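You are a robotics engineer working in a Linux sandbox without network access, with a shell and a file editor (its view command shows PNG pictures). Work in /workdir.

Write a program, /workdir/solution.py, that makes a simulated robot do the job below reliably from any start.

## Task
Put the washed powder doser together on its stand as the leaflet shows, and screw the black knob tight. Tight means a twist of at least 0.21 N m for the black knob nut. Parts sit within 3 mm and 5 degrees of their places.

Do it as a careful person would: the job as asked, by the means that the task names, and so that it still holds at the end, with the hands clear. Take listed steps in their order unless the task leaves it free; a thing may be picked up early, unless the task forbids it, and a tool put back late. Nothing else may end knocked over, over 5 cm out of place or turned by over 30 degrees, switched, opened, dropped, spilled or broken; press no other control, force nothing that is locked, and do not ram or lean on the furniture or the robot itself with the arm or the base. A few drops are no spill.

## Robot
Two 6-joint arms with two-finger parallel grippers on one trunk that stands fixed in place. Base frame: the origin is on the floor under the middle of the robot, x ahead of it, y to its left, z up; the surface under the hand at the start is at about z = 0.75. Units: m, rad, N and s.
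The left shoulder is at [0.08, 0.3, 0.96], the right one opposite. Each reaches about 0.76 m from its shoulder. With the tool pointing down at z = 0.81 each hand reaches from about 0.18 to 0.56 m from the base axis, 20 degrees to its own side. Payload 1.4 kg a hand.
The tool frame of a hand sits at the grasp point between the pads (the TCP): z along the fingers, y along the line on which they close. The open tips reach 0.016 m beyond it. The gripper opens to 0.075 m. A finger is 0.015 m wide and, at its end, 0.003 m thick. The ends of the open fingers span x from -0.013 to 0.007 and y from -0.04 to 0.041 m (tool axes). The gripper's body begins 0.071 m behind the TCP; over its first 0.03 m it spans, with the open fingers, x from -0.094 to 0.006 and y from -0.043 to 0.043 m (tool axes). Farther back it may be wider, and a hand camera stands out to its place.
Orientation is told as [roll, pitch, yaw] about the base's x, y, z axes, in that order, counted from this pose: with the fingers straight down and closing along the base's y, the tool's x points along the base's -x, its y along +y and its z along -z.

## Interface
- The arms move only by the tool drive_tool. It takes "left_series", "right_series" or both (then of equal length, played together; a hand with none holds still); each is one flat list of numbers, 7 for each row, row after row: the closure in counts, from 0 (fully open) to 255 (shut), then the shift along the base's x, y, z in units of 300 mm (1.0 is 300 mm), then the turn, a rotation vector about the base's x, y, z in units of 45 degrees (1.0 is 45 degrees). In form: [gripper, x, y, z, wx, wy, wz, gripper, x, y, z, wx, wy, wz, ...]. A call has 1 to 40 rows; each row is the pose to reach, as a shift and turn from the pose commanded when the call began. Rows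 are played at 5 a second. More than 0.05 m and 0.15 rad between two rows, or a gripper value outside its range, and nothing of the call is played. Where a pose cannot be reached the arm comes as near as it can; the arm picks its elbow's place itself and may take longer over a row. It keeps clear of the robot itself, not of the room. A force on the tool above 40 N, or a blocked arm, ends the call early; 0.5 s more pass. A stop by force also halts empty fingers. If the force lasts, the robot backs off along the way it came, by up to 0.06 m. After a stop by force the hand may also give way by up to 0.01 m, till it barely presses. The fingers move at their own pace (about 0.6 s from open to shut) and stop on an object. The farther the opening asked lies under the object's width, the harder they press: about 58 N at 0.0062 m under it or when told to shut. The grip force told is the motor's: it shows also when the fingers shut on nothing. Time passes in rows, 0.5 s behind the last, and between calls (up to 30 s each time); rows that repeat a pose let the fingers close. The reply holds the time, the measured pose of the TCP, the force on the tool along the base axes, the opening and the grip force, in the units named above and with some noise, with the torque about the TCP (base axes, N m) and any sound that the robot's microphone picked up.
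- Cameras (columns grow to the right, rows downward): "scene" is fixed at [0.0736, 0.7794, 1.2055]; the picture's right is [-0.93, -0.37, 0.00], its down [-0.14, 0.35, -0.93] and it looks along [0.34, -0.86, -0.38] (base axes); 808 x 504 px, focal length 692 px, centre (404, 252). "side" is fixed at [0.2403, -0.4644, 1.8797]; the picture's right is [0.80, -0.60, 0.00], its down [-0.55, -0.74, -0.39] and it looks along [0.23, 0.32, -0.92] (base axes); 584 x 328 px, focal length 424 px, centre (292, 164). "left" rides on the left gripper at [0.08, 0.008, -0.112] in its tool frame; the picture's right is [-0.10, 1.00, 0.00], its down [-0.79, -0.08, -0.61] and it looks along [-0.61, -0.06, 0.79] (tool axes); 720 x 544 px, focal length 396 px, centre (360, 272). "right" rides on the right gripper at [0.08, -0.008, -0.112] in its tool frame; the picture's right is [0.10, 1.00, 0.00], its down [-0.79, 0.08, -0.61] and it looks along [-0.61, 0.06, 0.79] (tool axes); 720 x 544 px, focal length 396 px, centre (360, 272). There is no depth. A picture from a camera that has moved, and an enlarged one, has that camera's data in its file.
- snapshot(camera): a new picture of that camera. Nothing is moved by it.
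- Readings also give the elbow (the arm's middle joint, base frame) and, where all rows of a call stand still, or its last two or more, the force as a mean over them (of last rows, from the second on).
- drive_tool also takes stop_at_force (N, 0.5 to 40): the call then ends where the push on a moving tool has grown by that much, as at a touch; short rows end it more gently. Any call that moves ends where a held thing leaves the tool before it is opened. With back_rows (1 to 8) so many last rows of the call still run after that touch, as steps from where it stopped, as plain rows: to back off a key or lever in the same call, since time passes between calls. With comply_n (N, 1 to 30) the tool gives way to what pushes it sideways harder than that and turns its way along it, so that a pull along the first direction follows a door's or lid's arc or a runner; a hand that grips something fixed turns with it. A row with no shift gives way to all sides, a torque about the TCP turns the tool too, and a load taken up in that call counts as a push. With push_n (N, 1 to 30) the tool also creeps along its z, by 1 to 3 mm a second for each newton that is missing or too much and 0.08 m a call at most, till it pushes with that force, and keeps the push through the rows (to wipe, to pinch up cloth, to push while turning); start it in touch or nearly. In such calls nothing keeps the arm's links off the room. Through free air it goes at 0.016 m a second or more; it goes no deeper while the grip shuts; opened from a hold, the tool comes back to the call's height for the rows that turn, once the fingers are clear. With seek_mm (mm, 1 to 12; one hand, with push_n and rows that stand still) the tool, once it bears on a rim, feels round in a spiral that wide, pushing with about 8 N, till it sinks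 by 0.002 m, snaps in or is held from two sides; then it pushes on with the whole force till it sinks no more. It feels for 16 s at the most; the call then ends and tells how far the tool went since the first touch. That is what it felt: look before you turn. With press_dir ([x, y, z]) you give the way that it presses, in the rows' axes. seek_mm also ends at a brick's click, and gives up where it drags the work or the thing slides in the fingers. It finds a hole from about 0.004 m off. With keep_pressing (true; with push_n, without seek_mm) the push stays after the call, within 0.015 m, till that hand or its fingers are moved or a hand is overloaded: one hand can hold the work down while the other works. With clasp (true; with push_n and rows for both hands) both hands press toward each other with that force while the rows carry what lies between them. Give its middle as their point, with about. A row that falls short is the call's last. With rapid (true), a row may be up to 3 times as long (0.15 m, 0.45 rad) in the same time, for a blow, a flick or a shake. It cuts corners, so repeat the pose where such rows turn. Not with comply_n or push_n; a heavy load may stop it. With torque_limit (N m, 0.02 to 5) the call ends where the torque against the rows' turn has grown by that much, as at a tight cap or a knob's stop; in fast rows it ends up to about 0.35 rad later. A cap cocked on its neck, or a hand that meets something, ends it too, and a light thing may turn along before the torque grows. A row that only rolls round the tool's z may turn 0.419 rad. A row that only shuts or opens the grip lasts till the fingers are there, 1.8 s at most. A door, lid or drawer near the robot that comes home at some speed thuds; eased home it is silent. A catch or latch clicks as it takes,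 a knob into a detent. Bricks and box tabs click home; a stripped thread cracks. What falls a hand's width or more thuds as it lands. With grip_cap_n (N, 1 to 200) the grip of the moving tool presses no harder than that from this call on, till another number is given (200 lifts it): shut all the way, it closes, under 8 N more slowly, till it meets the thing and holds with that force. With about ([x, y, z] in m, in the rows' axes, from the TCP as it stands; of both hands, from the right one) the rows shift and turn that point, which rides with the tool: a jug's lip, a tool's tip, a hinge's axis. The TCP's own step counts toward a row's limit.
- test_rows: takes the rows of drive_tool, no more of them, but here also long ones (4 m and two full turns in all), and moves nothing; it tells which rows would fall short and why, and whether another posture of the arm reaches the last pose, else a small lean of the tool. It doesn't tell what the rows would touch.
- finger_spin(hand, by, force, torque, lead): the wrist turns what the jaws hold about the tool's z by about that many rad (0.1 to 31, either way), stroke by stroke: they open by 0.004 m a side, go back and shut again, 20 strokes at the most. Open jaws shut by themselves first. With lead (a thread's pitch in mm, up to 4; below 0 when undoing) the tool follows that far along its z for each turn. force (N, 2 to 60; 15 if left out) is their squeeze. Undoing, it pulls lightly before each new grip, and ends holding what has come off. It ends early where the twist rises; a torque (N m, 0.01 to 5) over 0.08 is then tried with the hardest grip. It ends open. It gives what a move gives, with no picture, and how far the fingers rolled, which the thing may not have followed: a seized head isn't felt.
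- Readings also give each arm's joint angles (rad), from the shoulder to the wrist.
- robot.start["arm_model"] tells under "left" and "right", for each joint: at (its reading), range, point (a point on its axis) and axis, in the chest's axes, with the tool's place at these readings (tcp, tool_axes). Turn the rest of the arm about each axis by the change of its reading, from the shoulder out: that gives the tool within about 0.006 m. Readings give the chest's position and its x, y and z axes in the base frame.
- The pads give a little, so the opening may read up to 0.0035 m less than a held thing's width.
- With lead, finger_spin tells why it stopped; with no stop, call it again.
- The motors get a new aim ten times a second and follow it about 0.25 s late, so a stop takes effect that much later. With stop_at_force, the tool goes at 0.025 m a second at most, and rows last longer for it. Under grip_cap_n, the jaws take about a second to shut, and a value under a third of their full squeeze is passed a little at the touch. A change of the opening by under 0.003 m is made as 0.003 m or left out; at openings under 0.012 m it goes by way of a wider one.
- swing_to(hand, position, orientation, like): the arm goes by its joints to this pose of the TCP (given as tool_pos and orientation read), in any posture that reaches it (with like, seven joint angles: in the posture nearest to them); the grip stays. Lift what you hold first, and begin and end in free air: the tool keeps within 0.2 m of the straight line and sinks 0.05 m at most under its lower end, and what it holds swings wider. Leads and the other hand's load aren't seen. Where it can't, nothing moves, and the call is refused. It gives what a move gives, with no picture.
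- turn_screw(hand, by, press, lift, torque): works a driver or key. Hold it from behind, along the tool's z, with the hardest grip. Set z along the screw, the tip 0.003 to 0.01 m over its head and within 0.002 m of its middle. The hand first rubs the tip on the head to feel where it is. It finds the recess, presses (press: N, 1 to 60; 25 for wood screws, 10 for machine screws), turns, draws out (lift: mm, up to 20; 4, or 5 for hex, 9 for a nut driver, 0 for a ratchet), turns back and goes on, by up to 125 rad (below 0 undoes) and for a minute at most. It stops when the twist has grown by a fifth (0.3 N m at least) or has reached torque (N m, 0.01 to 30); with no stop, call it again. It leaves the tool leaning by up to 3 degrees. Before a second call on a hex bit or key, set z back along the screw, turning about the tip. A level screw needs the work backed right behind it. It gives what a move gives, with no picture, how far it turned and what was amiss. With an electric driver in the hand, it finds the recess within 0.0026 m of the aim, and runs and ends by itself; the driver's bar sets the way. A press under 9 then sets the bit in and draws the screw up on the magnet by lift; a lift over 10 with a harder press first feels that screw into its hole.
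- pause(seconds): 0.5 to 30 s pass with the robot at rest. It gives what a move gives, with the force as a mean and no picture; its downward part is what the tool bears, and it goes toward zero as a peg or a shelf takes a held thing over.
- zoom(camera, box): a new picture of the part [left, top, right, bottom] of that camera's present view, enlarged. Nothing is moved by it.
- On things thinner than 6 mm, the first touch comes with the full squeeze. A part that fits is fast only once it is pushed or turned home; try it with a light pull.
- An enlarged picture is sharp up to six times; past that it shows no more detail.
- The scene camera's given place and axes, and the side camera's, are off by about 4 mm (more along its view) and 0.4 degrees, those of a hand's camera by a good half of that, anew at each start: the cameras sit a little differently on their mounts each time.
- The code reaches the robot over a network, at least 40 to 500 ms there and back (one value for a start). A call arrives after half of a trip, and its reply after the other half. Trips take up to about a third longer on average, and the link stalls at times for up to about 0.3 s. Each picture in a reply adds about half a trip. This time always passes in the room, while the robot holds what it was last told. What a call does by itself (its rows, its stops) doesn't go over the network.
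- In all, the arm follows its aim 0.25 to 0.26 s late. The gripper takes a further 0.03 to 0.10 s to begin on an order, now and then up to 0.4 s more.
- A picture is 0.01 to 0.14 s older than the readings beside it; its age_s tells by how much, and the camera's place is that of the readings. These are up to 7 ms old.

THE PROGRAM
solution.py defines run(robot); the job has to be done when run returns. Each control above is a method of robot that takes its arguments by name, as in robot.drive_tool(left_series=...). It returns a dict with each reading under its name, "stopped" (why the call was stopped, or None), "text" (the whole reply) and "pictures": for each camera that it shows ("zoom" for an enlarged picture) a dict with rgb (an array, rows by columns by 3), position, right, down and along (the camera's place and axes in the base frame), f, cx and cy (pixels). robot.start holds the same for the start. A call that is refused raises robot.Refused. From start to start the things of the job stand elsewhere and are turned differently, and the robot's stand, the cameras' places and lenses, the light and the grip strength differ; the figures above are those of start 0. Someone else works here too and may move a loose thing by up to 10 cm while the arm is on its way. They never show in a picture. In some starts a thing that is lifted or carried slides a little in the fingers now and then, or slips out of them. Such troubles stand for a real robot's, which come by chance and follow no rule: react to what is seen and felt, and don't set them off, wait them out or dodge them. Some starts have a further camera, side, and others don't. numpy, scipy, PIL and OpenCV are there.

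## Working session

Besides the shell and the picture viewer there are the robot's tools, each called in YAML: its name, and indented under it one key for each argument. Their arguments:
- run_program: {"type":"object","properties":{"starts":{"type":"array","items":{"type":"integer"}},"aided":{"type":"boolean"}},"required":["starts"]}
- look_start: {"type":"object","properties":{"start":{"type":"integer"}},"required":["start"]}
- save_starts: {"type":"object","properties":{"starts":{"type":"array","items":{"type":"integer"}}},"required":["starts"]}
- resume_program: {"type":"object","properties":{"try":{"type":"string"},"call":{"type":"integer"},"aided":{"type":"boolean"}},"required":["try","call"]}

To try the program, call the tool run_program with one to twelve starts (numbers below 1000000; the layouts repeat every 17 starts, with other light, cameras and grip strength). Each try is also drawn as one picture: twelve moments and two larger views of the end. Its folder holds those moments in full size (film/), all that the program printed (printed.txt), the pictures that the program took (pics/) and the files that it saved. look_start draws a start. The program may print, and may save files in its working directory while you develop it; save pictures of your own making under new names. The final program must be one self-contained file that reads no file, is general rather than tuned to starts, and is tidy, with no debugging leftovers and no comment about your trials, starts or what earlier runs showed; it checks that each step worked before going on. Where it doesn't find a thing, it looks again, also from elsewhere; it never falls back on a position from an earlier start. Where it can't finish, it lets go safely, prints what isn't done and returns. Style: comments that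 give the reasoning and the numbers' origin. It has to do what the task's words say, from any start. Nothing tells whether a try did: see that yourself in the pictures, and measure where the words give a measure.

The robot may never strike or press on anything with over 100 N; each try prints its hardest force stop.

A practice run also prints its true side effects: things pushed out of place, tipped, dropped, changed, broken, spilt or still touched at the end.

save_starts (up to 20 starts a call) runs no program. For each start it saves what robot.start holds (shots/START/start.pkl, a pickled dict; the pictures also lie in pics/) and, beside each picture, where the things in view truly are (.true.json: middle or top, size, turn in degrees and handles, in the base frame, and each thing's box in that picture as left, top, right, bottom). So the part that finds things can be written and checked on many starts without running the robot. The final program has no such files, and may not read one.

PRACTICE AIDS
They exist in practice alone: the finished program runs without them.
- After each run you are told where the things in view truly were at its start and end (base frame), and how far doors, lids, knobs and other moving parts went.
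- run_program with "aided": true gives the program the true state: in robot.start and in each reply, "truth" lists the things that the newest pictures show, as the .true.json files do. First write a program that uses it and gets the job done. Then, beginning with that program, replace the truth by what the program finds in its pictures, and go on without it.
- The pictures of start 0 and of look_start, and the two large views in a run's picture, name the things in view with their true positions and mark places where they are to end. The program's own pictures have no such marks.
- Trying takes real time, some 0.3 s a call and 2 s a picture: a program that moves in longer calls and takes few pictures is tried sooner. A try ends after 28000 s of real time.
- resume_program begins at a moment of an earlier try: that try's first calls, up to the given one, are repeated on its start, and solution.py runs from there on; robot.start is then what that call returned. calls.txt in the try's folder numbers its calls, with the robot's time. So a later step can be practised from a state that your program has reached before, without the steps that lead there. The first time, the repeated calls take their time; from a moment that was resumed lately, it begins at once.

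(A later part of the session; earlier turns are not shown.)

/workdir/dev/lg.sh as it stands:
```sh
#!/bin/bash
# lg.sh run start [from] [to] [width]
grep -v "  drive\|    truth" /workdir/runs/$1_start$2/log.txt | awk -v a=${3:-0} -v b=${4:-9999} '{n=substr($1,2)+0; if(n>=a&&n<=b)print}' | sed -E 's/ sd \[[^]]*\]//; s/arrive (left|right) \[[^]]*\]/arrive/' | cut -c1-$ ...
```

```bash
cd /workdir; dev/lg.sh 013 4 100 235 230; grep -n "truth" runs/013_start4/log.txt | tail -3 | cut -c1-900
```

```text
[100 367s] arrive [ 1.9  1.7  0.5 -2.8 -8.5  1.3]
[101 367s] recheck blue cup wheel [407.6 344.3 748.8] yaw 59.9 lean 0.7 was [407.7 344.4 749.1] yaw 59.9 lean 0.8 0.96 644.65
[101 367s] grasp miss [1.8 1.6 0.7]
[106 380s] arrive [ 0.1 -0.3  0.7 -0.4  1.6  2.6]
[108 382s] measure blue cup wheel [-0.3 -1.3 35.8] yaw 119.5 lean 0.2 moved [-1.3  0.0  0.7 -1.1 -3.8 -6.8] [(0.97, 1081), (0.91, 737), (0.85, 227), (0.65, 509)] [array([-1.2,  0.3, -1.8,  2.1, -0.5, -7.3]), array([-0.4,  1.2,  0.
[108 382s] lined up? [  1.3   0.1 -27.8  -1.9   2.9   8.2] aside 1.40 gap 5.78
[109 384s] arrive [-0.2 -0.9  0.4 -1.3  0.3 -1.7]
[111 386s] measure blue cup wheel [-0.8  0.3 33.8] yaw 120.5 lean 0.5 moved [ 0.6  0.3  0.5  3.2 -4.2 13.8] [(0.8, 1085), (0.74, 742), (0.68, 215), (0.7, 493)] [array([-1.4, -1.2, -2.3,  6.5, -7.4, -0.2]), array([-0.4,  1.3,  0.7,
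[111 386s] lined up? [ -0.1  -0.9 -25.8  -6.8   5.8  -9.5] aside 0.95 gap 3.80
[112 390s] lowered 25.80 15.80 16.33
[113 393s] lowered 16.33 6.33 7.06
[114 396s] lowered 7.06 -3.00 0.25
[120 402s] measure blue cup wheel [-0.4  0.8  8.1] yaw 120.6 lean 0.1 moved [ 0.6  0.6  0.1  1.9 -1.1  9.8] [(0.94, 1273), (0.85, 939), (0.66, 37), (0.7, 326)] [array([-0.4,  0.6, -2.9,  1.8,  0.4, -3.5]), array([-0.4,  0.8, -0.3,
[120 402s] SEATED blue cup wheel [ 0.6  0.6  0.1  1.9 -1.1  9.8] 0.94
[120 402s] CHECKPOINT 3 call 120
[120 408s] PLAN measuring cup 0.92 left [13.0 25.0 33.8] 40.00 -48.61 [602.4  95.9 843.4] yaw -2.0 lean 0.0
[124 418s] recheck measuring cup [ 454.5 -153.5  753.9] yaw 0.0 lean 0.5 was [ 457.1 -150.6  749.7] yaw -0.0 lean 0.0 0.85 183.29
[125 419s] arrive [ 0.8 -0.0 -1.4 -0.4  0.3 -1.6]
[127 421s] recheck measuring cup [ 456.2 -151.2  754.2] yaw -0.0 lean 0.4 was [ 454.5 -153.5  753.9] yaw 0.0 lean 0.5 0.88 227.29
[127 421s] grasp miss [ 1.8 -0.6  1.3]
[132 437s] arrive [-0.1  0.5 -1.5  7.9  0.9  2.3]
[134 439s] measure measuring cup [-36.0  19.8  29.5] yaw 73.7 lean 0.0 moved [-0.2 -0.4  0.3  7.3 -0.1 -0.0] [(0.87, 333), (0.62, 703), (0.37, 28), (0.8, 302), (0.88, 1053)] [array([ 1.3,  2.8, -0.5, -1.0,  2.4, -8.2]), array([-0.
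[134 439s] lined up? [  0.3  -1.2 -21.1   0.2  -0.2  -0.6] aside 1.25 gap 9.47
[135 441s] arrive [ 0.8  1.5  1.9 -5.3 -3.7  3.7]
[136 443s] arrive [ 0.9  0.2  5.2 -5.3 -5.4 -1.0]
[138 444s] measure measuring cup [-34.4  18.8  19.9] yaw 73.7 lean 0.9 moved [-0.0 -2.1 -0.5  8.8  3.5 -0.0] [(0.84, 295), (0.53, 671), (0.32, 26), (0.75, 298), (0.93, 974)] [array([ 0.9,  1.9,  0.3, -2.7,  2.5, -4.2]), array([-0.
[138 445s] lined up? [  1.0   0.6 -11.5 -12.0  -9.8  -1.8] aside 1.14 gap -0.12
[139 451s] lowered 11.48 -3.00 0.40
[145 461s] measure measuring cup [-34.0  20.1   8.5] yaw 73.6 lean 0.3 moved [ 0.4 -0.6  0.1 -1.7 -5.3 -0.0] [(0.9, 364), (0.78, 837), (0.97, 32), (0.51, 282), (0.93, 1133)] [array([-0.8, -1.1, -0.7,  3.1,  2.2, -3.8]), array([-0.
[145 461s] SEATED measuring cup [ 0.6 -0.7  0.1 -1.7 -5.3 -6.9] 0.90
[145 461s] CHECKPOINT 4 call 145
[145 463s] PLAN measuring cup 0.79 left [13.0 25.0 33.8] 45.00 -38.77 [619.8  28.8 843.4] yaw -2.1 lean 0.0
[149 471s] recheck measuring cup [433.0  -4.3 751.9] yaw 0.0 lean 0.4 was [434.6  -1.0 750.4] yaw 0.0 lean 0.1 0.88 180.10
[150 473s] arrive [  3.1  -1.8   4.7  -3.4 -10.5   1.2]
[151 474s] arrive [-0.7 -0.0 -0.5 -1.5  1.7 -2.4]
[153 476s] recheck measuring cup [433.1  -2.8 751.1] yaw 0.0 lean 0.3 was [433.0  -4.3 751.9] yaw 0.0 lean 0.4 0.90 222.89
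[153 476s] grasp miss [ 0.6  1.0 -0.3]
[158 490s] arrive [-0.2  0.6 -0.5  2.7 -2.2  6.0]
[160 492s] measure measuring cup [31.6 21.7 27.7] yaw 73.6 lean 1.1 moved [  0.2   1.6   0.7  13.5 -15.3   0.0] [(0.9, 322), (0.79, 952), (0.89, 15), (0.74, 281), (0.87, 1018), (0.75, 339)] [array([-0.1,  2.7, -0.9, -0.8,  4.3,  6
[160 492s] lined up? [ -0.5  -2.9 -19.3 -13.9  13.2   9.7] aside 3.00 gap 7.74
[161 494s] arrive [-0.2  0.1 -1.4  2.3  2.7  1.3]
[163 496s] measure measuring cup [34.4 20.7 26.1] yaw 74.1 lean 0.1 moved [-0.7 -1.8  1.3 -1.5  1.1  0.0] [(0.87, 312), (0.77, 946), (1.0, 11), (0.74, 279), (0.84, 985), (0.78, 344)] [array([-0.1,  2.7, -0.9, -1.0,  4.0,  7.0]), a
[163 496s] lined up? [ -0.2   0.0 -17.7   1.3   1.5   1.1] aside 0.23 gap 6.14
[164 502s] lowered 17.74 5.60 2.95
[165 509s] lowered 2.95 -3.00 -0.27
[171 520s] measure measuring cup [35.7 20.8  8.4] yaw 74.2 lean 0.6 moved [  0.6  -1.2  -0.0 -10.4  -0.1   0.0] [(0.84, 355), (0.88, 925), (1.0, 1), (0.7, 268), (0.68, 591), (0.44, 156)] [array([-0.7, -0.5, -2.6,  1.0,  2.4, -2.2]
[171 520s] SEATED measuring cup [  0.6  -1.2  -0.0 -10.4  -0.1   0.2] 0.84
[171 520s] CHECKPOINT 5 call 171
[171 522s] PLAN measuring cup 0.35 right [13.0 25.0 33.8] 40.00 8.15 [553.1  47.1 843.4] yaw 27.0 lean 0.0
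[174 527s] recheck measuring cup [ 520.6 -236.0  748.5] yaw 0.0 lean 0.6 was [ 520.0 -234.1  750.0] yaw 0.0 lean 0.1 0.91 180.42
[175 528s] arrive [ 0.1  0.5  1.3  1.0 -3.7 -1.5]
[177 530s] recheck measuring cup [ 520.4 -233.1  747.7] yaw 0.1 lean 0.6 was [ 520.6 -236.0  748.5] yaw 0.0 lean 0.6 0.86 227.08
[177 530s] grasp miss [ 1.6  3.0 -1.1]
[178 532s] arrive [ 0.4  0.7  0.1  2.0 -4.5  2.2]
[179 532s] recheck measuring cup [ 520.6 -233.1  747.8] yaw 0.1 lean 0.6 was [ 520.4 -233.1  747.7] yaw 0.1 lean 0.6 0.87 226.81
[179 532s] grasp miss [0.1 1.1 0.2]
[186 555s] arrive [ 1.1 -0.6 -0.6 -2.0 -3.5 -0.1]
[188 556s] measure measuring cup [  0.9 -41.5  27.4] yaw 102.7 lean 0.3 moved [-0.1 -0.7  0.3 -5.2 -1.2 -0.0] [(0.89, 364), (0.66, 873), (0.6, 32), (0.5, 409), (0.87, 749), (0.85, 225), (0.67, 291)] [array([-1.0,  0.8, -0.4, -3.5,
[188 556s] lined up? [  1.2   1.2 -19.0   4.1  -2.3  -9.1] aside 1.70 gap 7.45
[189 559s] arrive [-0.6 -0.1  1.0 -1.0  2.2  3.7]
[191 560s] measure measuring cup [  0.5 -38.9  23.9] yaw 101.6 lean 0.1 moved [0.5 0.4 1.5 1.3 0.4 0.0] [(0.88, 361), (0.66, 874), (0.55, 32), (0.51, 407), (0.86, 730), (0.86, 234), (0.69, 290)] [array([-0.8,  1.0, -0.5, -4.1, -4.
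[191 561s] lined up? [ -1.2   0.2 -15.5  -2.0   1.3  10.6] aside 1.23 gap 3.92
[192 563s] lowered 15.52 5.52 7.73
[193 569s] lowered 7.73 -3.00 -0.37
[199 580s] measure measuring cup [  0.6 -40.2   8.3] yaw 102.2 lean 0.4 moved [-0.1 -0.6 -0.1  0.0 -6.2  0.0] [(0.87, 413), (0.67, 1029), (0.0, 0), (0.58, 492), (0.93, 737), (0.71, 347), (0.63, 348)] [array([-1.2,  1.0, -0.5, -4.0
[199 580s] SEATED measuring cup [-0.1 -0.5 -0.1  0.1 -6.2 -2.0] 0.87
[199 580s] CHECKPOINT 6 call 199
[199 581s] PLAN yellow top plate 0.81 right [14.0 14.5 28.0] 50.00 13.51 [591.7  57.3 867.0] yaw 164.2 lean 0.0
[202 585s] recheck yellow top plate [ 632.5 -161.9  749.2] yaw 146.6 lean 0.3 was [ 632.5 -162.4  750.5] yaw 147.3 lean 0.2 0.91 450.95
[203 586s] arrive [-1.2 -0.6 -3.9 -0.7  5.7  2.4]
[204 587s] arrive [ 1.2 -0.3  0.6  3.2  1.2 -1.8]
[206 589s] recheck yellow top plate [ 632.4 -161.1  748.5] yaw 146.6 lean 0.3 was [ 632.5 -161.9  749.2] yaw 146.6 lean 0.3 0.97 477.33
[206 589s] grasp miss [ 0.5  1.5 -0.8]
[211 603s] arrive [ 2.4  2.0  2.1  6.8 -4.7 -6.1]
[212 605s] arrive [ -0.5   0.0   5.8   3.4 -10.8  -1.0]
[214 606s] measure yellow top plate [-1.6 -0.5 58.0] yaw -119.5 lean 1.0 moved [ 0.5 -0.0 -0.1  1.6  0.5  6.8] [(0.95, 975), (0.69, 414), (0.0, 0), (0.46, 162), (0.89, 371), (0.9, 177), (0.65, 72), (0.82, 351)] [array([-0.8, -1.4,
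[214 606s] lined up? [  0.9  -1.4 -26.0  10.6 -13.8  -6.5] aside 1.82 gap 0.50
[215 609s] arrive [ 1.2 -0.4 -0.8  3.2 -1.8  3.8]
[216 611s] arrive [-1.8  0.5 -1.2 -3.7 -0.6  0.8]
[218 612s] measure yellow top plate [ 0.7  1.9 63.9] yaw -120.0 lean 0.3 moved [ 2.0 -1.4  1.9  9.5 -6.1  0.1] [(0.96, 950), (0.69, 414), (0.0, 0), (0.49, 198), (0.91, 424), (0.89, 217), (0.73, 98), (0.76, 384)] [array([-0.7, -1.3
[218 612s] lined up? [ -2.1   0.3 -31.9  -5.1   1.3   1.7] aside 2.12 gap 6.38
[219 615s] arrive [ 0.5 -0.7 -1.2 -0.9 -0.2  1.8]
[221 616s] measure yellow top plate [-0.7 -0.0 64.2] yaw -120.0 lean 0.1 moved [ 2.0 -1.8  2.1  9.8 -5.0  1.9] [(0.96, 951), (0.69, 413), (0.0, 0), (0.5, 198), (0.89, 416), (0.89, 217), (0.75, 97), (0.73, 383)] [array([-0.7, -1.4,
[221 616s] lined up? [  0.2  -0.6 -32.2  -1.7   0.6   2.4] aside 0.72 gap 6.69
[222 619s] lowered 32.19 19.50 22.44
[223 623s] wiggled 22.44 21.62
[225 626s] arrive [-0.0 -0.1 -1.4 -3.2  2.1 -2.1]
[227 628s] measure yellow top plate [ 0.3 -0.3 64.3] yaw -119.4 lean 1.4 moved [ 1.4 -2.4  2.1 -2.9 21.2  6.8] [(0.96, 950), (0.71, 422), (0.0, 0), (0.51, 199), (0.89, 435), (0.82, 225), (0.69, 112), (0.72, 388)] [array([-0.7, -1.
[227 628s] lined up? [  0.2   0.3 -32.3   8.3 -23.2  -7.7] aside 0.55 gap 6.82
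[228 630s] lowered 32.32 19.50 22.43
[229 635s] wiggled 22.43 21.59
[231 638s] arrive [-0.2  0.7  1.2 -0.1 -4.4  4.1]
[233 639s] measure yellow top plate [ 1.5 -0.1 61.7] yaw -119.9 lean 1.5 moved [ 1.6 -2.3  2.0  0.8 16.7  6.0] [(0.96, 948), (0.72, 426), (0.0, 0), (0.53, 192), (0.89, 423), (0.84, 226), (0.71, 101), (0.79, 406)] [array([-0.8, -1.
[233 639s] lined up? [ -0.3   1.5 -29.7   7.6 -25.3  -0.3] aside 1.55 gap 4.23
[234 642s] lowered 29.73 19.50 23.08
[235 646s] wiggled 23.08 22.36
496:[273 717s]     truth spout 561,39,821 y-74 t0; white 600,48,850 y-77 t0; wheel 601,47,855 y-77 t0; cup 628,18,861 y-72 t0; cup 612,85,861 y-89 t0; cup 561,38,861 y-60 t0; yellow 600,47,912 y-77 t0; hopper 610,-330,791 y21 t0; nut 428,100,761 y106 t0; tub 700,302,806 y-92 t0; tub 672,424,806 y-80 t0
497:[274 717s]     truth spout 561,39,821 y-74 t0; white 600,48,850 y-77 t0; wheel 601,47,855 y-77 t0; cup 628,18,861 y-72 t0; cup 612,85,861 y-89 t0; cup 561,38,861 y-60 t0; yellow 600,47,912 y-77 t0; hopper 610,-330,791 y21 t0; nut 428,100,761 y106 t0; tub 700,302,806 y-92 t0; tub 672,424,806 y-80 t0
498:[275 718s]     truth spout 561,39,821 y-74 t0; white 600,48,850 y-77 t0; wheel 601,47,855 y-77 t0; cup 628,18,861 y-72 t0; cup 612,85,861 y-89 t0; cup 561,38,861 y-60 t0; yellow 600,47,912 y-77 t0; hopper 610,-330,791 y21 t0; nut 428,100,761 y106 t0; tub 700,302,806 y-92 t0; tub 672,424,806 y-80 t0
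```

View /workdir/runs/013_start2/ov_091_recheck.jpg

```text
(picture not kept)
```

View /workdir/runs/013_start4/ov_254_measure.jpg

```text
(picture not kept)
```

```bash
cd /workdir; awk '{n=substr($1,2)+0; if(n>=252&&n<=264)print}' runs/013_start4/log.txt | sed -E 's/truth spout.*white/truth white/; s/; hopper.*//' | cut -c1-260; grep -n "def note_call" -A25 dev/*.py | head -60
```

```text
[252 678s]   drive right 8 t=503 [585.3  50.6 929.7] w=26.8 lead [ -3.0   6.3  -2.8 -38.4 -11.0   3.7] F [ 1.0  0.5 -0.8] Mz -0.03  
[252 678s] arrive right [-1  1  1 -1 -1  1] [ 0.2  0.2  0.2 -0.4 -1.9  2.3]
[253 679s]     truth white 600,48,850 y-77 t0; wheel 601,47,855 y-77 t0; cup 628,18,861 y-72 t0; cup 612,85,861 y-89 t0; cup 561,38,861 y-60 t0; yellow 600,47,912 y-77 t0
[254 679s]     truth white 600,48,850 y-77 t0; wheel 601,47,855 y-77 t0; cup 628,18,861 y-72 t0; cup 612,85,861 y-89 t0; cup 561,38,861 y-60 t0; yellow 600,47,912 y-77 t0
[254 680s] measure yellow top plate [ 0.3 -0.2 62.5] yaw -120.0 lean 0.3 sd [0.1 0.1 0.0 0.7 0.7 2.2] moved [ 1.6 -1.7  1.7  8.0  0.0  1.7] [(0.95, 946), (0.71, 418), (0.0, 0), (0.47, 186), (0.9, 429), (0.86, 251), (0.71, 134), (0.78, 397)] [array([-0.9, -1.4,
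[254 680s] lined up? [  0.1   0.3 -30.5  -0.2  -5.9   1.4] aside 0.34 gap 4.99
[255 682s]   drive right 6 t=506 [586.0  51.4 922.0] w=26.8 lead [ -2.8   6.8   7.4 -45.4  -8.9   3.3] F [-2.1 -1.5  2.6] Mz 0.05  
[255 682s] lowered 30.49 19.50 22.76
[256 687s]   drive right 16 t=509 [585.6  51.6 921.6] w=26.8 lead [ -1.0  21.9   1.0 -46.9  -0.7  -0.4] F [-5.5 -3.6  3.7] Mz -0.01  
[256 687s] wiggled 22.76 22.43
[257 688s]   drive right 4 t=511 [584.3  51.0 924.5] w=26.8 lead [ -0.9 -34.2 -25.6 -15.1   1.8   0.8] F [-0.5 -0.8 -2.9] Mz -0.04  
[258 690s]   drive right 7 t=513 [585.1  50.3 926.6] w=26.8 lead [ -0.9   4.7 -10.2 -31.8  -2.2   8.6] F [-1.0 -1.4 -1.4] Mz -0.03  
[258 690s] arrive right [-1  1  1 -1 -1  1] [ 0.4  0.4  3.1  0.4 -3.9 -6.7]
[259 692s]   drive right 8 t=515 [585.7  51.6 932.0] w=26.8 lead [ -2.6   2.7   5.6 -46.7  -5.4   6.5] F [-0.7  0.4 -1.5] Mz 0.01  
[259 692s] arrive right [-1  1  1 -1 -1  1] [-0.2 -0.8 -2.3  0.7 -1.5  0.9]
[260 693s]     truth white 600,48,850 y-77 t0; wheel 601,47,855 y-77 t0; cup 628,18,861 y-72 t0; cup 612,85,861 y-89 t0; cup 561,38,861 y-60 t0; yellow 601,48,914 y-77 t0
[261 693s]     truth white 600,48,850 y-77 t0; wheel 601,47,855 y-77 t0; cup 628,18,861 y-72 t0; cup 612,85,861 y-89 t0; cup 561,38,861 y-60 t0; yellow 601,48,914 y-77 t0
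[261 693s] measure yellow top plate [-0.5  0.6 64.6] yaw -120.0 lean 0.2 sd [0.1 0.1 0.0 0.7 0.7 2.2] moved [ 1.7 -1.9  1.6  7.3 -3.0  1.4] [(0.96, 945), (0.71, 421), (0.0, 0), (0.48, 189), (0.89, 445), (0.85, 259), (0.78, 159), (0.74, 374)] [array([-0.8, -1.4
[261 694s] lined up? [ -0.4  -0.6 -32.6   1.4  -2.8   1.1] aside 0.78 gap 7.08
[262 696s]   drive right 6 t=517 [585.9  51.7 922.1] w=26.8 lead [ -3.2   3.8  11.6 -55.0  -7.9   6.1] F [-0.5 -0.9  0.1] Mz 0.01  
[262 696s] lowered 32.58 19.50 22.50
[263 700s]   drive right 16 t=521 [585.2  52.4 921.6] w=26.8 lead [ -1.1  17.3   7.4 -55.3   3.9   2.3] F [-4.0 -2.0  3.8] Mz 0.02  
[263 700s] wiggled 22.50 22.05
[264 701s]   drive right 4 t=522 [584.1  51.7 924.7] w=26.8 lead [ -0.9 -33.9 -33.5  -5.7   4.8   1.5] F [-0.1 -0.4 -2.2] Mz 0.01  
dev/hooks.py:11:def note_call(arm, reply, n):
dev/hooks.py-12-    t = reply["text"]
dev/hooks.py-13-    extra = [l for l in t.split("\n") if any(w in l.lower() for w in ("sound", "reach", "stop", "thud", "click", "crack", "slip", "left the"))]
dev/hooks.py-14-    T = arm.pose
dev/hooks.py-15-    note("  drive", arm.name, n, "t=%.0f" % reply.get("clock", -1), T[:3, 3] * 1000, "w=%.1f" % (arm.opening * 1000), "lead", (arm.command - arm.q) * 1000,
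dev/hooks.py-16-         "F", np.array(reply[arm.name + "_ft_force"]), "Mz %.2f" % arm.torque[2], reply["stopped"] or "", " | ".join(extra)[:300])
dev/hooks.py-17-def show(T): return "%s yaw %.1f lean %.1f" % (T[:3, 3] * 1000, yaw_of(T) / DEG, lean_of(T) / DEG)
dev/hooks.py-18-def overlay(views, bodies, scene, tag):
dev/hooks.py-19-    ims = []
dev/hooks.py-20-    for view in views:
dev/hooks.py-21-        im = cv2.resize(np.ascontiguousarray(view.rgb[..., ::-1]), None, fx=1.5, fy=1.5, interpolation=cv2.INTER_CUBIC)
dev/hooks.py-22-        for k, b in enumerate(bodies):
dev/hooks.py-23-            p, _ = visible_edges(view, b, list(bodies) + [s for s in scene if s not in bodies])
dev/hooks.py-24-            for u in view.project(apply(b.T, p)):
dev/hooks.py-25-                cv2.circle(im, tuple(int(x) for x in ((u + .5) * 1.5 - .5) * 16), 14, (0, 0, 255) if b.kind else (0, 255, 0), -1, cv2.LINE_AA, 4)
dev/hooks.py-26-        ims.append(cv2.resize(im[::-1, ::-1], (int(im.shape[1] * 816 / im.shape[0]), 816)))
dev/hooks.py-27-    cv2.imwrite("ov_%03d_%s.jpg" % (CALLS[0], tag.replace(" ", "_")), np.hstack(ims))
dev/hooks.py-28-class Counted:
dev/hooks.py-29-    def __init__(self, robot):
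dev/hooks.py-30-        self.r = robot; self.start = robot.start; self.Refused = robot.Refused; self.replies = []
dev/hooks.py-31-    def __getattr__(self, name):
dev/hooks.py-32-        f = getattr(self.r, name)
dev/hooks.py-33-        def call(**k):
dev/hooks.py-34-            CALLS[0] += 1
dev/hooks.py-35-            r = f(**k)
dev/hooks.py-36-            if "truth" in r and name in ("snapshot", "zoom") and TRUTH:
```

```bash
cd /workdir; awk '{n=substr($1,2)+0; if(n>=186&&n<=204)print}' runs/013_start7/log.txt | sed -E 's/truth spout.*wheel/truth wheel/; s/; yellow.*//' | cut -c1-260; sed -n 190,204p runs/013_start7/calls.txt | cut -c1-200
```

```text
[186 529s]     truth wheel 603,53,855 y-76 t0; cup 430,-40,768 y-82 t0; cup 615,91,861 y-87 t0; cup 508,-131,768 y-80 t0
[186 529s] recheck measuring cup [ 511.4 -123.5  751.6] yaw 0.0 lean 0.2 was [ 512.4 -123.6  750.9] yaw 0.0 lean 0.3 0.87 219.69
[186 529s] grasp miss [-0.0  0.1  1.2]
[187 531s]   drive left 3 t=407 [ 507.9 -120.0  792.8] w=25.3 lead [  0.2   2.3  12.3 -34.3   6.2 -10.1] F [-0.3  1.2  0.8] Mz 0.01  
[188 533s]   drive left 7 t=409 [ 505.6 -117.9  820.1] w=25.3 lead [ -0.1 -41.3   1.0 -18.9   5.2 -11.4] F [-0.5  0.6 -2.0] Mz 0.01  
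[189 538s]   drive left 19 t=413 [624.7  41.8 915.0] w=25.1 lead [ -8.6   1.8  -1.1 -26.7 -14.1  -9.7] F [-3.0  1.3 -1.4] Mz 0.04  
[190 543s]   drive right 21 t=418 [561.0 -73.9 950.5] w=75.0 lead [  4.3  27.9 -27.1  10.5  -1.2 -16.5] F [-2.0 -0.8 -0.5] Mz 0.01  
[191 545s]   drive left 7 t=420 [627.2  42.0 904.1] w=25.1 lead [  2.4   4.4   7.6 -36.9   3.7 -11.1] F [ 0.1  0.1 -0.5] Mz -0.03  
[191 545s] arrive left [ 1  1  1 -1  1 -1] [-0.1 -1.4  0.1 -2.1 -0.2 -2.7]
[192 546s]     truth wheel 603,53,855 y-76 t0; cup 430,-40,768 y-82 t0; cup 615,91,861 y-87 t0; cup 630,27,880 y-79 t0
[193 547s]     truth wheel 603,53,855 y-76 t0; cup 430,-40,768 y-82 t0; cup 615,91,861 y-87 t0; cup 630,27,880 y-79 t0
[193 547s] measure measuring cup [31.3 20.6 27.2] yaw 78.3 lean 0.2 sd [0.1 0.1 0.0 3.5 3.8 0.1] moved [-0.0 -0.1 -0.3 -2.1  1.0 -0.0] [(0.9, 307), (0.66, 956), (0.33, 22), (0.76, 279), (0.78, 997), (0.73, 332)] [array([-0.8,  1.4, -0.4, -1.9,  1.7,  8.3]), ar
[193 547s] lined up? [  0.3  -3.3 -18.8   1.6  -2.7   0.1] aside 3.30 gap 7.24
[194 550s]   drive left 8 t=424 [628.2  39.2 899.8] w=25.1 lead [  3.4   0.8   6.7 -32.9   5.9  -8.1] F [-2.1  1.0 -1.2] Mz -0.01  
[194 550s] arrive left [ 1  1  1 -1  1 -1] [-0.6 -0.5  1.9 -0.7  0.4  2.2]
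[195 551s]     truth wheel 603,53,855 y-76 t0; cup 430,-40,768 y-82 t0; cup 615,91,861 y-87 t0; cup 631,24,876 y-79 t0
[196 552s]     truth wheel 603,53,855 y-76 t0; cup 430,-40,768 y-82 t0; cup 615,91,861 y-87 t0; cup 631,24,876 y-79 t0
[196 552s] measure measuring cup [34.6 21.0 23.3] yaw 78.7 lean 0.1 sd [0.1 0.1 0.0 3.7 3.7 0.1] moved [ 0.1 -2.3  0.6  0.9 -1.3 -0.0] [(0.88, 288), (0.68, 951), (0.45, 25), (0.71, 275), (0.75, 966), (0.73, 336)] [array([-0.6,  1.2, -0.4, -1.2,  1.3,  8.8]), a
[196 552s] lined up? [ -0.9  -0.3 -14.9  -0.7   0.9  -8.6] aside 0.95 gap 3.29
[197 559s]   drive left 8 t=427 [631.7  36.1 895.0] w=24.8 lead [  1.2   4.2  45.4 -55.3   6.6  -8.6] F [ 0.3 -0.4  3.9] Mz -0.03  
[197 559s] lowered 14.89 -3.00 10.04
[198 578s]   drive left 16 t=431 [634.1  35.0 895.3] w=24.6 lead [ -1.6   8.9  27.5 -45.1  -2.1  -1.8] F [-2.7  0.2  2.2] Mz 0.01  
[198 578s] wiggled 10.04 10.44
[199 582s]   drive left 4 t=433 [633.3  35.0 902.2] w=24.6 lead [ -2.0   1.2   2.6 -26.7  -1.6  -1.4] F [-3.0  1.9 -1.6] Mz -0.01  
[200 585s]   drive left 8 t=435 [627.0  38.2 898.5] w=24.6 lead [  0.4  -0.9   3.4 -30.5   1.2  -6.2] F [-1.9  1.3 -0.7] Mz -0.02  
[200 585s] arrive left [ 1  1  1 -1  1 -1] [ 0.3  0.6  3.1 -5.6 -0.0  2.2]
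[201 588s]   drive left 8 t=437 [627.0  39.5 905.5] w=24.6 lead [  2.8   4.5  10.1 -41.2   4.3 -11.6] F [-0.6  1.0 -0.5] Mz 0.02  
[201 588s] arrive left [ 1  1  1 -1  1 -1] [ 0.3 -0.8 -3.8  4.4 -2.1 -3.5]
[202 588s]     truth wheel 603,53,855 y-76 t0; cup 430,-40,768 y-82 t0; cup 615,91,861 y-87 t0; cup 627,27,883 y-86 t15
[203 589s]     truth wheel 603,53,855 y-76 t0; cup 430,-40,768 y-82 t0; cup 615,91,861 y-87 t0; cup 627,27,883 y-86 t15
[203 590s] measure measuring cup [29.5 17.2 32.0] yaw 78.9 lean 1.7 sd [0.2 0.2 0.1 6.6 6.3 0.1] moved [-3.6  1.3  3.6 30.1 13.2  0.0] [(0.35, 293), (0.72, 961), (0.74, 7), (0.71, 281), (0.74, 989), (0.69, 304)] [array([-0.7,  1.6, -0.4, -1.7,  1.9,  7.1]), ar
[203 590s] Traceback (most recent call last):
[204 591s]     truth wheel 603,53,855 y-76 t0; cup 430,-40,768 y-82 t0; cup 615,91,861 y-87 t0; cup 627,27,883 y-86 t15
190 418.3 s drive_tool
191 420.5 s drive_tool
192 420.7 s snapshot
193 421.0 s zoom
194 423.8 s drive_tool
195 424.1 s snapshot
196 424.4 s zoom
197 427.3 s drive_tool
198 431.2 s drive_tool
199 432.8 s drive_tool
200 435.1 s drive_tool
201 437.4 s drive_tool
202 437.7 s snapshot
203 438.1 s zoom
204 438.8 s snapshot
```

```bash
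cd /workdir; cat dev/off.py; cat dev/t7.py; sed -n 1,10p dev/hooks.py; sed -n 36,60p dev/hooks.py; ls runs/013_start2/pics | sed -n 1,200p | tr '\n' ' ' | cut -c1-1500; for s in 0; do grep -h "lowered\|wiggled\|PLAN" runs/008_start0/log.txt | cut -c1-100 | tail -32; done
```

```text
import os, glob
os.environ["OFFLINE"] = "1"
for _f in sorted(glob.glob("/workdir/src/*.py")) + ["/workdir/dev/hooks.py"]:
    exec(compile(open(_f).read(), _f, "exec"))
class Fake:
    Refused = RuntimeError
    def __init__(s, n): s.start = pickle.load(open(f"/workdir/shots/{n}/start.pkl", "rb"))
exec(open('off.py').read()); exec(open('state.py').read())
class R: Refused=RuntimeError; start=None
job=load(R,'/workdir/runs/008_start0/state_0.pkl')
job.loose=[]
P=grid((.24,.02),(.7,.02),0)+[.48,0,TABLE]
cover={}
def travel(arm,q): arm.q=q
job.travel=travel
ring=Shape.ring(0,0,0,1)[0][::1500]
for k,(x,y) in enumerate(SPOTS):
  for arm in job.arms:
    spot=np.array([x,arm.side*y,TABLE])
    ok=job.face(arm,spot,0 if k<2 else arm.bearing(spot)/2)
    T=arm.pose; print(spot*100,ok,T[:3,3]*100,np.arccos(-T[2,2])/DEG)
    v=copy.copy(arm.lens); v.frame=Frame(T@arm.mount); hand=Body(hand_shape(.075),Frame(T))
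    for name,h,r in (('cup',.035,.016),('hop',.082,.036)):
        pts=(P[:,None]+UP*h+ring*r).reshape(-1,3)
        vis=(v.shows(v.project(pts))&unhidden(pts,v.eye,[hand,job.stand])).reshape(len(P),-1).mean(1)>.8
        vis&=np.linalg.norm(P-v.eye,axis=1)<.6
        cover.setdefault((name,k<2),np.zeros(len(P),int)).__iadd__(vis)
for key,c in cover.items():
    print(key)
    for row in c.reshape(25,-1)[::-1]: print(''.join(str(v) if v else '.' for v in row[::-1]))
# ---- development hooks
import pickle, time, os
np.set_printoptions(suppress=True, precision=1, linewidth=220, floatmode="fixed")
LOGF = open("log.txt", "a") if not os.environ.get("OFFLINE") else None
CALLS = [0]
T0 = time.time()
def note(*a):
    s = "[%d %.0fs] " % (CALLS[0], time.time() - T0) + " ".join(("%.2f" % x if isinstance(x, float) else str(x)) for x in a)
    if LOGF: LOGF.write(s + "\n"); LOGF.flush()
    else: print(s)
            if "truth" in r and name in ("snapshot", "zoom") and TRUTH:
                note("    truth", "; ".join("%s %d,%d,%d y%d t%d" % (t["name"].split()[-1] if "plate" not in t["name"] else t["name"].split()[0], *(round(x * 1000) for x in t["centre"]), t["yaw"], t["tilt"]) for t in r["truth"] if "leaf" not in t["name"]))
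            return r
        return call
    def __reduce__(self): return (int, ())
TRUTH = False
000_left.json 000_left.png 000_right.json 000_right.png 000_scene.json 000_scene.png 000_side.json 000_side.png 008_left.json 008_left.png 011_left.json 011_left.png 014_left.json 014_left.png 017_left.json 017_left.png 020_left.json 020_left.png 022_left.json 022_left.png 025_right.json 025_right.png 028_right.json 028_right.png 031_right.json 031_right.png 034_right.json 034_right.png 037_right.json 037_right.png 039_right.json 039_right.png 043_right.json 043_right.png 047_right.json 047_right.png 055_zoom.json 055_zoom.png 056_right.json 056_right.png 058_zoom.json 058_zoom.png 059_right.json 059_right.png 061_zoom.json 061_zoom.png 062_right.json 062_right.png 073_zoom.json 073_zoom.png 074_zoom.json 074_zoom.png 079_right.json 079_right.png 084_right.json 084_right.png 091_zoom.json 091_zoom.png 092_right.json 092_right.png 095_zoom.json 095_zoom.png 096_right.json 096_right.png 108_zoom.json 108_zoom.png 109_zoom.json 109_zoom.png 114_right.json 114_right.png 118_left.json 118_left.png 123_right.json 123_right.png 126_left.json 126_left.png 131_right.json 131_right.png 135_left.json 135_left.png 140_right.json 140_right.png 143_left.json 143_left.png 148_right.json 148_right.png 152_left.json 152_left.png 156_right.json 156_right.png 160_left.json 160_left.png 161_scene.json 161_scene.png 162_left.json 162_left.png 163_right.json 163_right.png 
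[28 129s] PLAN outlet spout 3.52 right [17.0 34.5 43.0] 30.00 47.53 [533.3 -89.1 799.0] yaw -23.5 le
[52 230s] lowered 39.23 29.23 29.71
[53 233s] lowered 29.71 19.71 19.52
[54 237s] lowered 19.52 9.52 9.90
[55 241s] lowered 9.90 -0.10 0.42
[61 252s] PLAN white wear plate 1.12 left [12.0 11.5 28.0] 50.00 -2.86 [573.3 -90.9 835.0] yaw -92.6
[86 331s] lowered 61.61 51.50 51.56
[87 335s] lowered 51.56 41.56 39.98
[88 337s] lowered 39.98 29.98 29.13
[89 340s] lowered 29.13 19.13 19.67
[90 344s] lowered 19.67 9.67 9.10
[91 347s] lowered 9.10 -0.90 0.08
[97 356s] PLAN blue cup wheel 1.03 left [18.0 13.5 23.4] 50.00 -28.83 [573.3 -90.9 843.0] yaw 27.4 l
[112 400s] lowered 27.51 16.00 14.93
[113 405s] lowered 14.93 4.93 2.98
[114 409s] lowered 2.98 -3.00 0.37
[120 424s] PLAN measuring cup 0.62 right [13.0 25.0 33.8] 35.00 20.81 [594.7 -57.1 843.4] yaw 3.6 le
[150 515s] lowered 9.61 -0.39 0.28
[156 532s] PLAN measuring cup 1.03 right [13.0 25.0 33.8] 30.00 -1.18 [ 591.8 -126.4  843.4] yaw 19.
[195 628s] lowered 13.79 3.79 5.54
[196 635s] lowered 5.54 -3.00 0.04
[202 646s] PLAN measuring cup 0.00 right [13.0 25.0 33.8] 30.00 -10.02 [533.3 -89.2 843.4] yaw 34.0 
[228 776s] lowered 13.11 3.11 4.26
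[229 789s] lowered 4.26 -3.00 0.30
[235 821s] PLAN yellow top plate 0.38 right [14.0 14.5 28.0] 35.00 -3.14 [573.3 -90.9 867.0] yaw 27.
[258 910s] lowered 30.60 19.50 19.56
[259 918s] lowered 19.56 9.56 10.15
[260 936s] lowered 10.15 0.15 1.58
[266 954s] PLAN powder hopper 1.37 right [36.0 50.0 82.0] 45.00 -58.40 [613.2 -92.7 880.5] yaw -92.6
[290 1062s] lowered 18.71 8.71 15.92
[291 1073s] wiggled 15.92 3.91
[292 1078s] lowered 3.91 -3.00 0.30
```

```bash
cd /workdir; for s in 1 5; do grep -h "lowered\|wiggled\|PLAN" runs/013_start$s/log.txt | cut -c1-100 | sed -n '/cup/,$p' ; done; sed -n '/^\[259/,$p' runs/013_start1/log.txt | cut -c1-250 | head -30
```

```text
[85 333s] PLAN blue cup wheel 0.76 left [18.0 13.5 23.4] 40.00 -6.90 [607.6  49.9 843.0] yaw 44.2 le
[103 363s] lowered 29.17 16.00 19.82
[104 373s] wiggled 19.82 0.83
[110 386s] PLAN measuring cup 1.35 left [13.0 25.0 33.8] 40.00 -48.45 [618.9  88.3 843.4] yaw 27.7 l
[134 427s] lowered 18.77 5.60 5.25
[135 431s] lowered 5.25 -3.00 0.23
[141 444s] PLAN measuring cup 0.96 left [13.0 25.0 33.8] 50.00 -38.32 [635.1  20.9 843.4] yaw -2.6 l
[161 484s] lowered 17.69 5.60 7.78
[162 490s] lowered 7.78 -3.00 -0.03
[168 504s] PLAN measuring cup 0.52 right [13.0 25.0 33.8] 45.00 3.75 [568.6  41.0 843.4] yaw 30.1 le
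[191 556s] lowered 16.61 5.60 5.19
[192 564s] lowered 5.19 -3.00 -0.46
[198 576s] PLAN yellow top plate 0.99 right [14.0 14.5 28.0] 55.00 11.98 [607.6  49.9 867.0] yaw 43.
[216 610s] lowered 29.69 19.50 19.87
[217 612s] lowered 19.87 9.87 10.68
[218 619s] lowered 10.68 -3.00 0.11
[224 632s] PLAN powder hopper 1.90 right [36.0 50.0 82.0] 65.00 -41.92 [646.3  59.7 880.2] yaw 104.2
[252 683s] lowered 20.19 10.19 10.23
[253 686s] lowered 10.23 -3.00 0.27
[259 692s] PLAN black knob nut 6.11 right [16.0  9.0 21.0] 55.00 40.00 [667.5 -23.6 893.4] yaw -15.5
[83 340s] PLAN blue cup wheel 0.88 left [18.0 13.5 23.4] 45.00 -19.40 [603.2  -5.9 843.0] yaw 38.2 l
[92 354s] PLAN blue cup wheel 0.69 left [18.0 13.5 23.4] 45.00 -13.79 [603.2  -5.9 843.0] yaw 38.2 l
[115 389s] lowered 26.37 16.00 17.22
[116 392s] lowered 17.22 7.22 8.82
[117 395s] lowered 8.82 -3.00 -0.04
[123 408s] PLAN measuring cup 1.52 left [13.0 25.0 33.8] 45.00 -48.51 [617.9  31.3 843.4] yaw 22.8 l
[148 459s] lowered 17.86 5.60 7.36
[149 466s] lowered 7.36 -3.00 -0.24
[155 478s] PLAN measuring cup 1.16 left [13.0 25.0 33.8] 55.00 -40.84 [628.0 -37.3 843.4] yaw -4.9 l
[178 519s] lowered 17.83 5.60 7.72
[179 523s] lowered 7.72 -3.00 -0.16
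[185 532s] PLAN measuring cup 0.19 right [13.0 25.0 33.8] 35.00 8.27 [563.5 -11.3 843.4] yaw 21.6 le
[205 576s] lowered 18.58 5.60 5.84
[206 581s] lowered 5.84 -3.00 -0.07
[212 588s] PLAN yellow top plate 0.67 right [14.0 14.5 28.0] 45.00 7.61 [603.2  -5.9 867.0] yaw 37.5
[223 604s] PLAN yellow top plate 0.67 right [14.0 14.5 28.0] 45.00 7.13 [603.2  -5.9 867.0] yaw 37.5
[244 638s] lowered 31.96 19.50 17.19
[245 641s] lowered 17.19 7.19 9.01
[246 649s] lowered 9.01 -3.00 -0.49
[252 663s] PLAN powder hopper 1.83 right [36.0 50.0 82.0] 60.00 -54.13 [642.8  -0.2 880.2] yaw 98.2 
[271 699s] lowered 22.89 11.00 10.80
[272 702s] lowered 10.80 -3.00 -0.29
[278 708s] PLAN black knob nut 2.92 right [16.0  9.0 21.0] 50.00 42.92 [655.1 -85.3 893.4] yaw -8.1 
[297 753s] lowered 8.96 -3.00 -0.09
[259 691s]     truth spout 571,35,821 y-86 t0; white 611,44,850 y-77 t0; wheel 611,44,855 y-77 t0; cup 638,15,861 y-55 t0; cup 623,83,861 y-74 t0; cup 572,36,861 y-68 t0; yellow 611,44,881 y-77 t0; hopper 650,53,921 y104 t0; nut 505,65,761 y130 t0; t
[259 692s] measure powder hopper [-0.6 39.7 45.6] yaw -179.8 lean 0.3 sd [0.1 0.3 0.1 1.2 1.1 1.2] moved [-0.5  0.5  0.4  4.2  1.9  3.2] [(0.85, 881), (0.94, 104), (0.0, 0), (0.87, 102), (0.4, 158), (0.72, 60), (0.56, 15), (0.56, 77), (0.92, 427)] [a
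[259 692s] SEATED powder hopper [-0.5  0.5  0.4  4.2  1.9  3.2] 0.85
[259 692s] CHECKPOINT 8 call 259
[259 692s] PLAN black knob nut 6.11 right [16.0  9.0 21.0] 55.00 40.00 [667.5 -23.6 893.4] yaw -15.5 lean 0.0
[260 694s]   drive right 2 t=504 [ 614.9   38.0 1010.1] w=46.3 lead [  1.0 -20.9   4.3  -1.0   1.0  -1.2] F [1.6 1.2 0.0] Mz -0.02  
[261 697s]   drive right 18 t=508 [469.9  45.0 819.7] w=46.3 lead [-1.1 19.1  1.5 -7.0  2.6  1.2] F [0.9 0.1 0.8] Mz -0.01  
[262 698s]     truth spout 571,35,821 y-86 t0; white 611,44,850 y-77 t0; wheel 611,44,855 y-77 t0; cup 638,15,861 y-55 t0; cup 623,83,861 y-74 t0; cup 572,36,861 y-68 t0; yellow 611,44,881 y-77 t0; hopper 650,53,921 y104 t0; nut 505,65,761 y130 t0; t
[262 698s] recheck black knob nut [501.0  70.2 749.7] yaw 0.0 lean 0.2 was [499.9  68.9 749.5] yaw 0.0 lean 0.1 0.77 101.41
[263 699s]   drive right 7 t=510 [481.1  52.1 800.7] w=46.3 lead [ -2.8  17.4 -12.9  -6.0  -7.8  13.2] F [-1.6 -0.9  1.1] Mz -0.02  
[263 699s] arrive right [-1  1 -1 -1 -1  1] [-0.9  0.6 -0.0  0.7  0.8 -5.0]
[264 700s]   drive right 6 t=512 [494.1  62.5 773.6] w=46.3 lead [  0.5  18.1 -11.4 -11.1  10.8   3.9] F [-0.9 -0.7  1.4] Mz 0.03  
[265 701s]     truth spout 571,35,821 y-86 t0; white 611,44,850 y-77 t0; wheel 611,44,855 y-77 t0; cup 638,15,861 y-55 t0; cup 623,83,861 y-74 t0; cup 572,36,861 y-68 t0; yellow 611,44,881 y-77 t0; hopper 650,53,921 y104 t0; nut 505,65,761 y130 t0; t
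[265 701s] recheck black knob nut [502.1  68.7 750.2] yaw 0.0 lean 0.3 was [501.0  70.2 749.7] yaw 0.0 lean 0.2 0.65 130.46
[265 701s] grasp miss [ 0.4 -0.4  0.4]
[266 703s]   drive right 3 t=514 [495.9  63.4 774.0] w=30.9 lead [  1.2  13.9  -3.2 -12.2  10.3   4.2] F [-1.2 -1.3  1.1] Mz 0.02  
[267 705s]   drive right 7 t=516 [495.1  62.5 807.4] w=30.9 lead [  0.9 -24.2  -7.3   7.7   8.0   4.0] F [-0.4  0.3 -1.2] Mz 0.02  
[268 711s]   drive left 23 t=521 [ 328.0  379.8 1023.4] w=74.6 lead [  0.3 -10.0   7.6 -10.9  12.8  11.8] F [0.8 0.7 0.4] Mz -0.03  
[268 711s] Traceback (most recent call last):
  File "solution.py", line 1713, in run
    job.step(kind); save(job, str(n + 1))
    ~~~~~~~~^^^^^^
  File "solution.py", line 1627, in step
    self.assemble(kind)
    ~~~~~~~~~~~~~^^^^^^
  File "solution.py", line 1609, in assemble
    self.put_on(plan.arm, seat)
    ~~~~~~~~~~~^^^^^^^^^^^^^^^^
  File "solution.py", line 1468, in put_on
    self.travel(arm, arm.angles(above(kind.entry + 22 * MM), slack=0.03))
```

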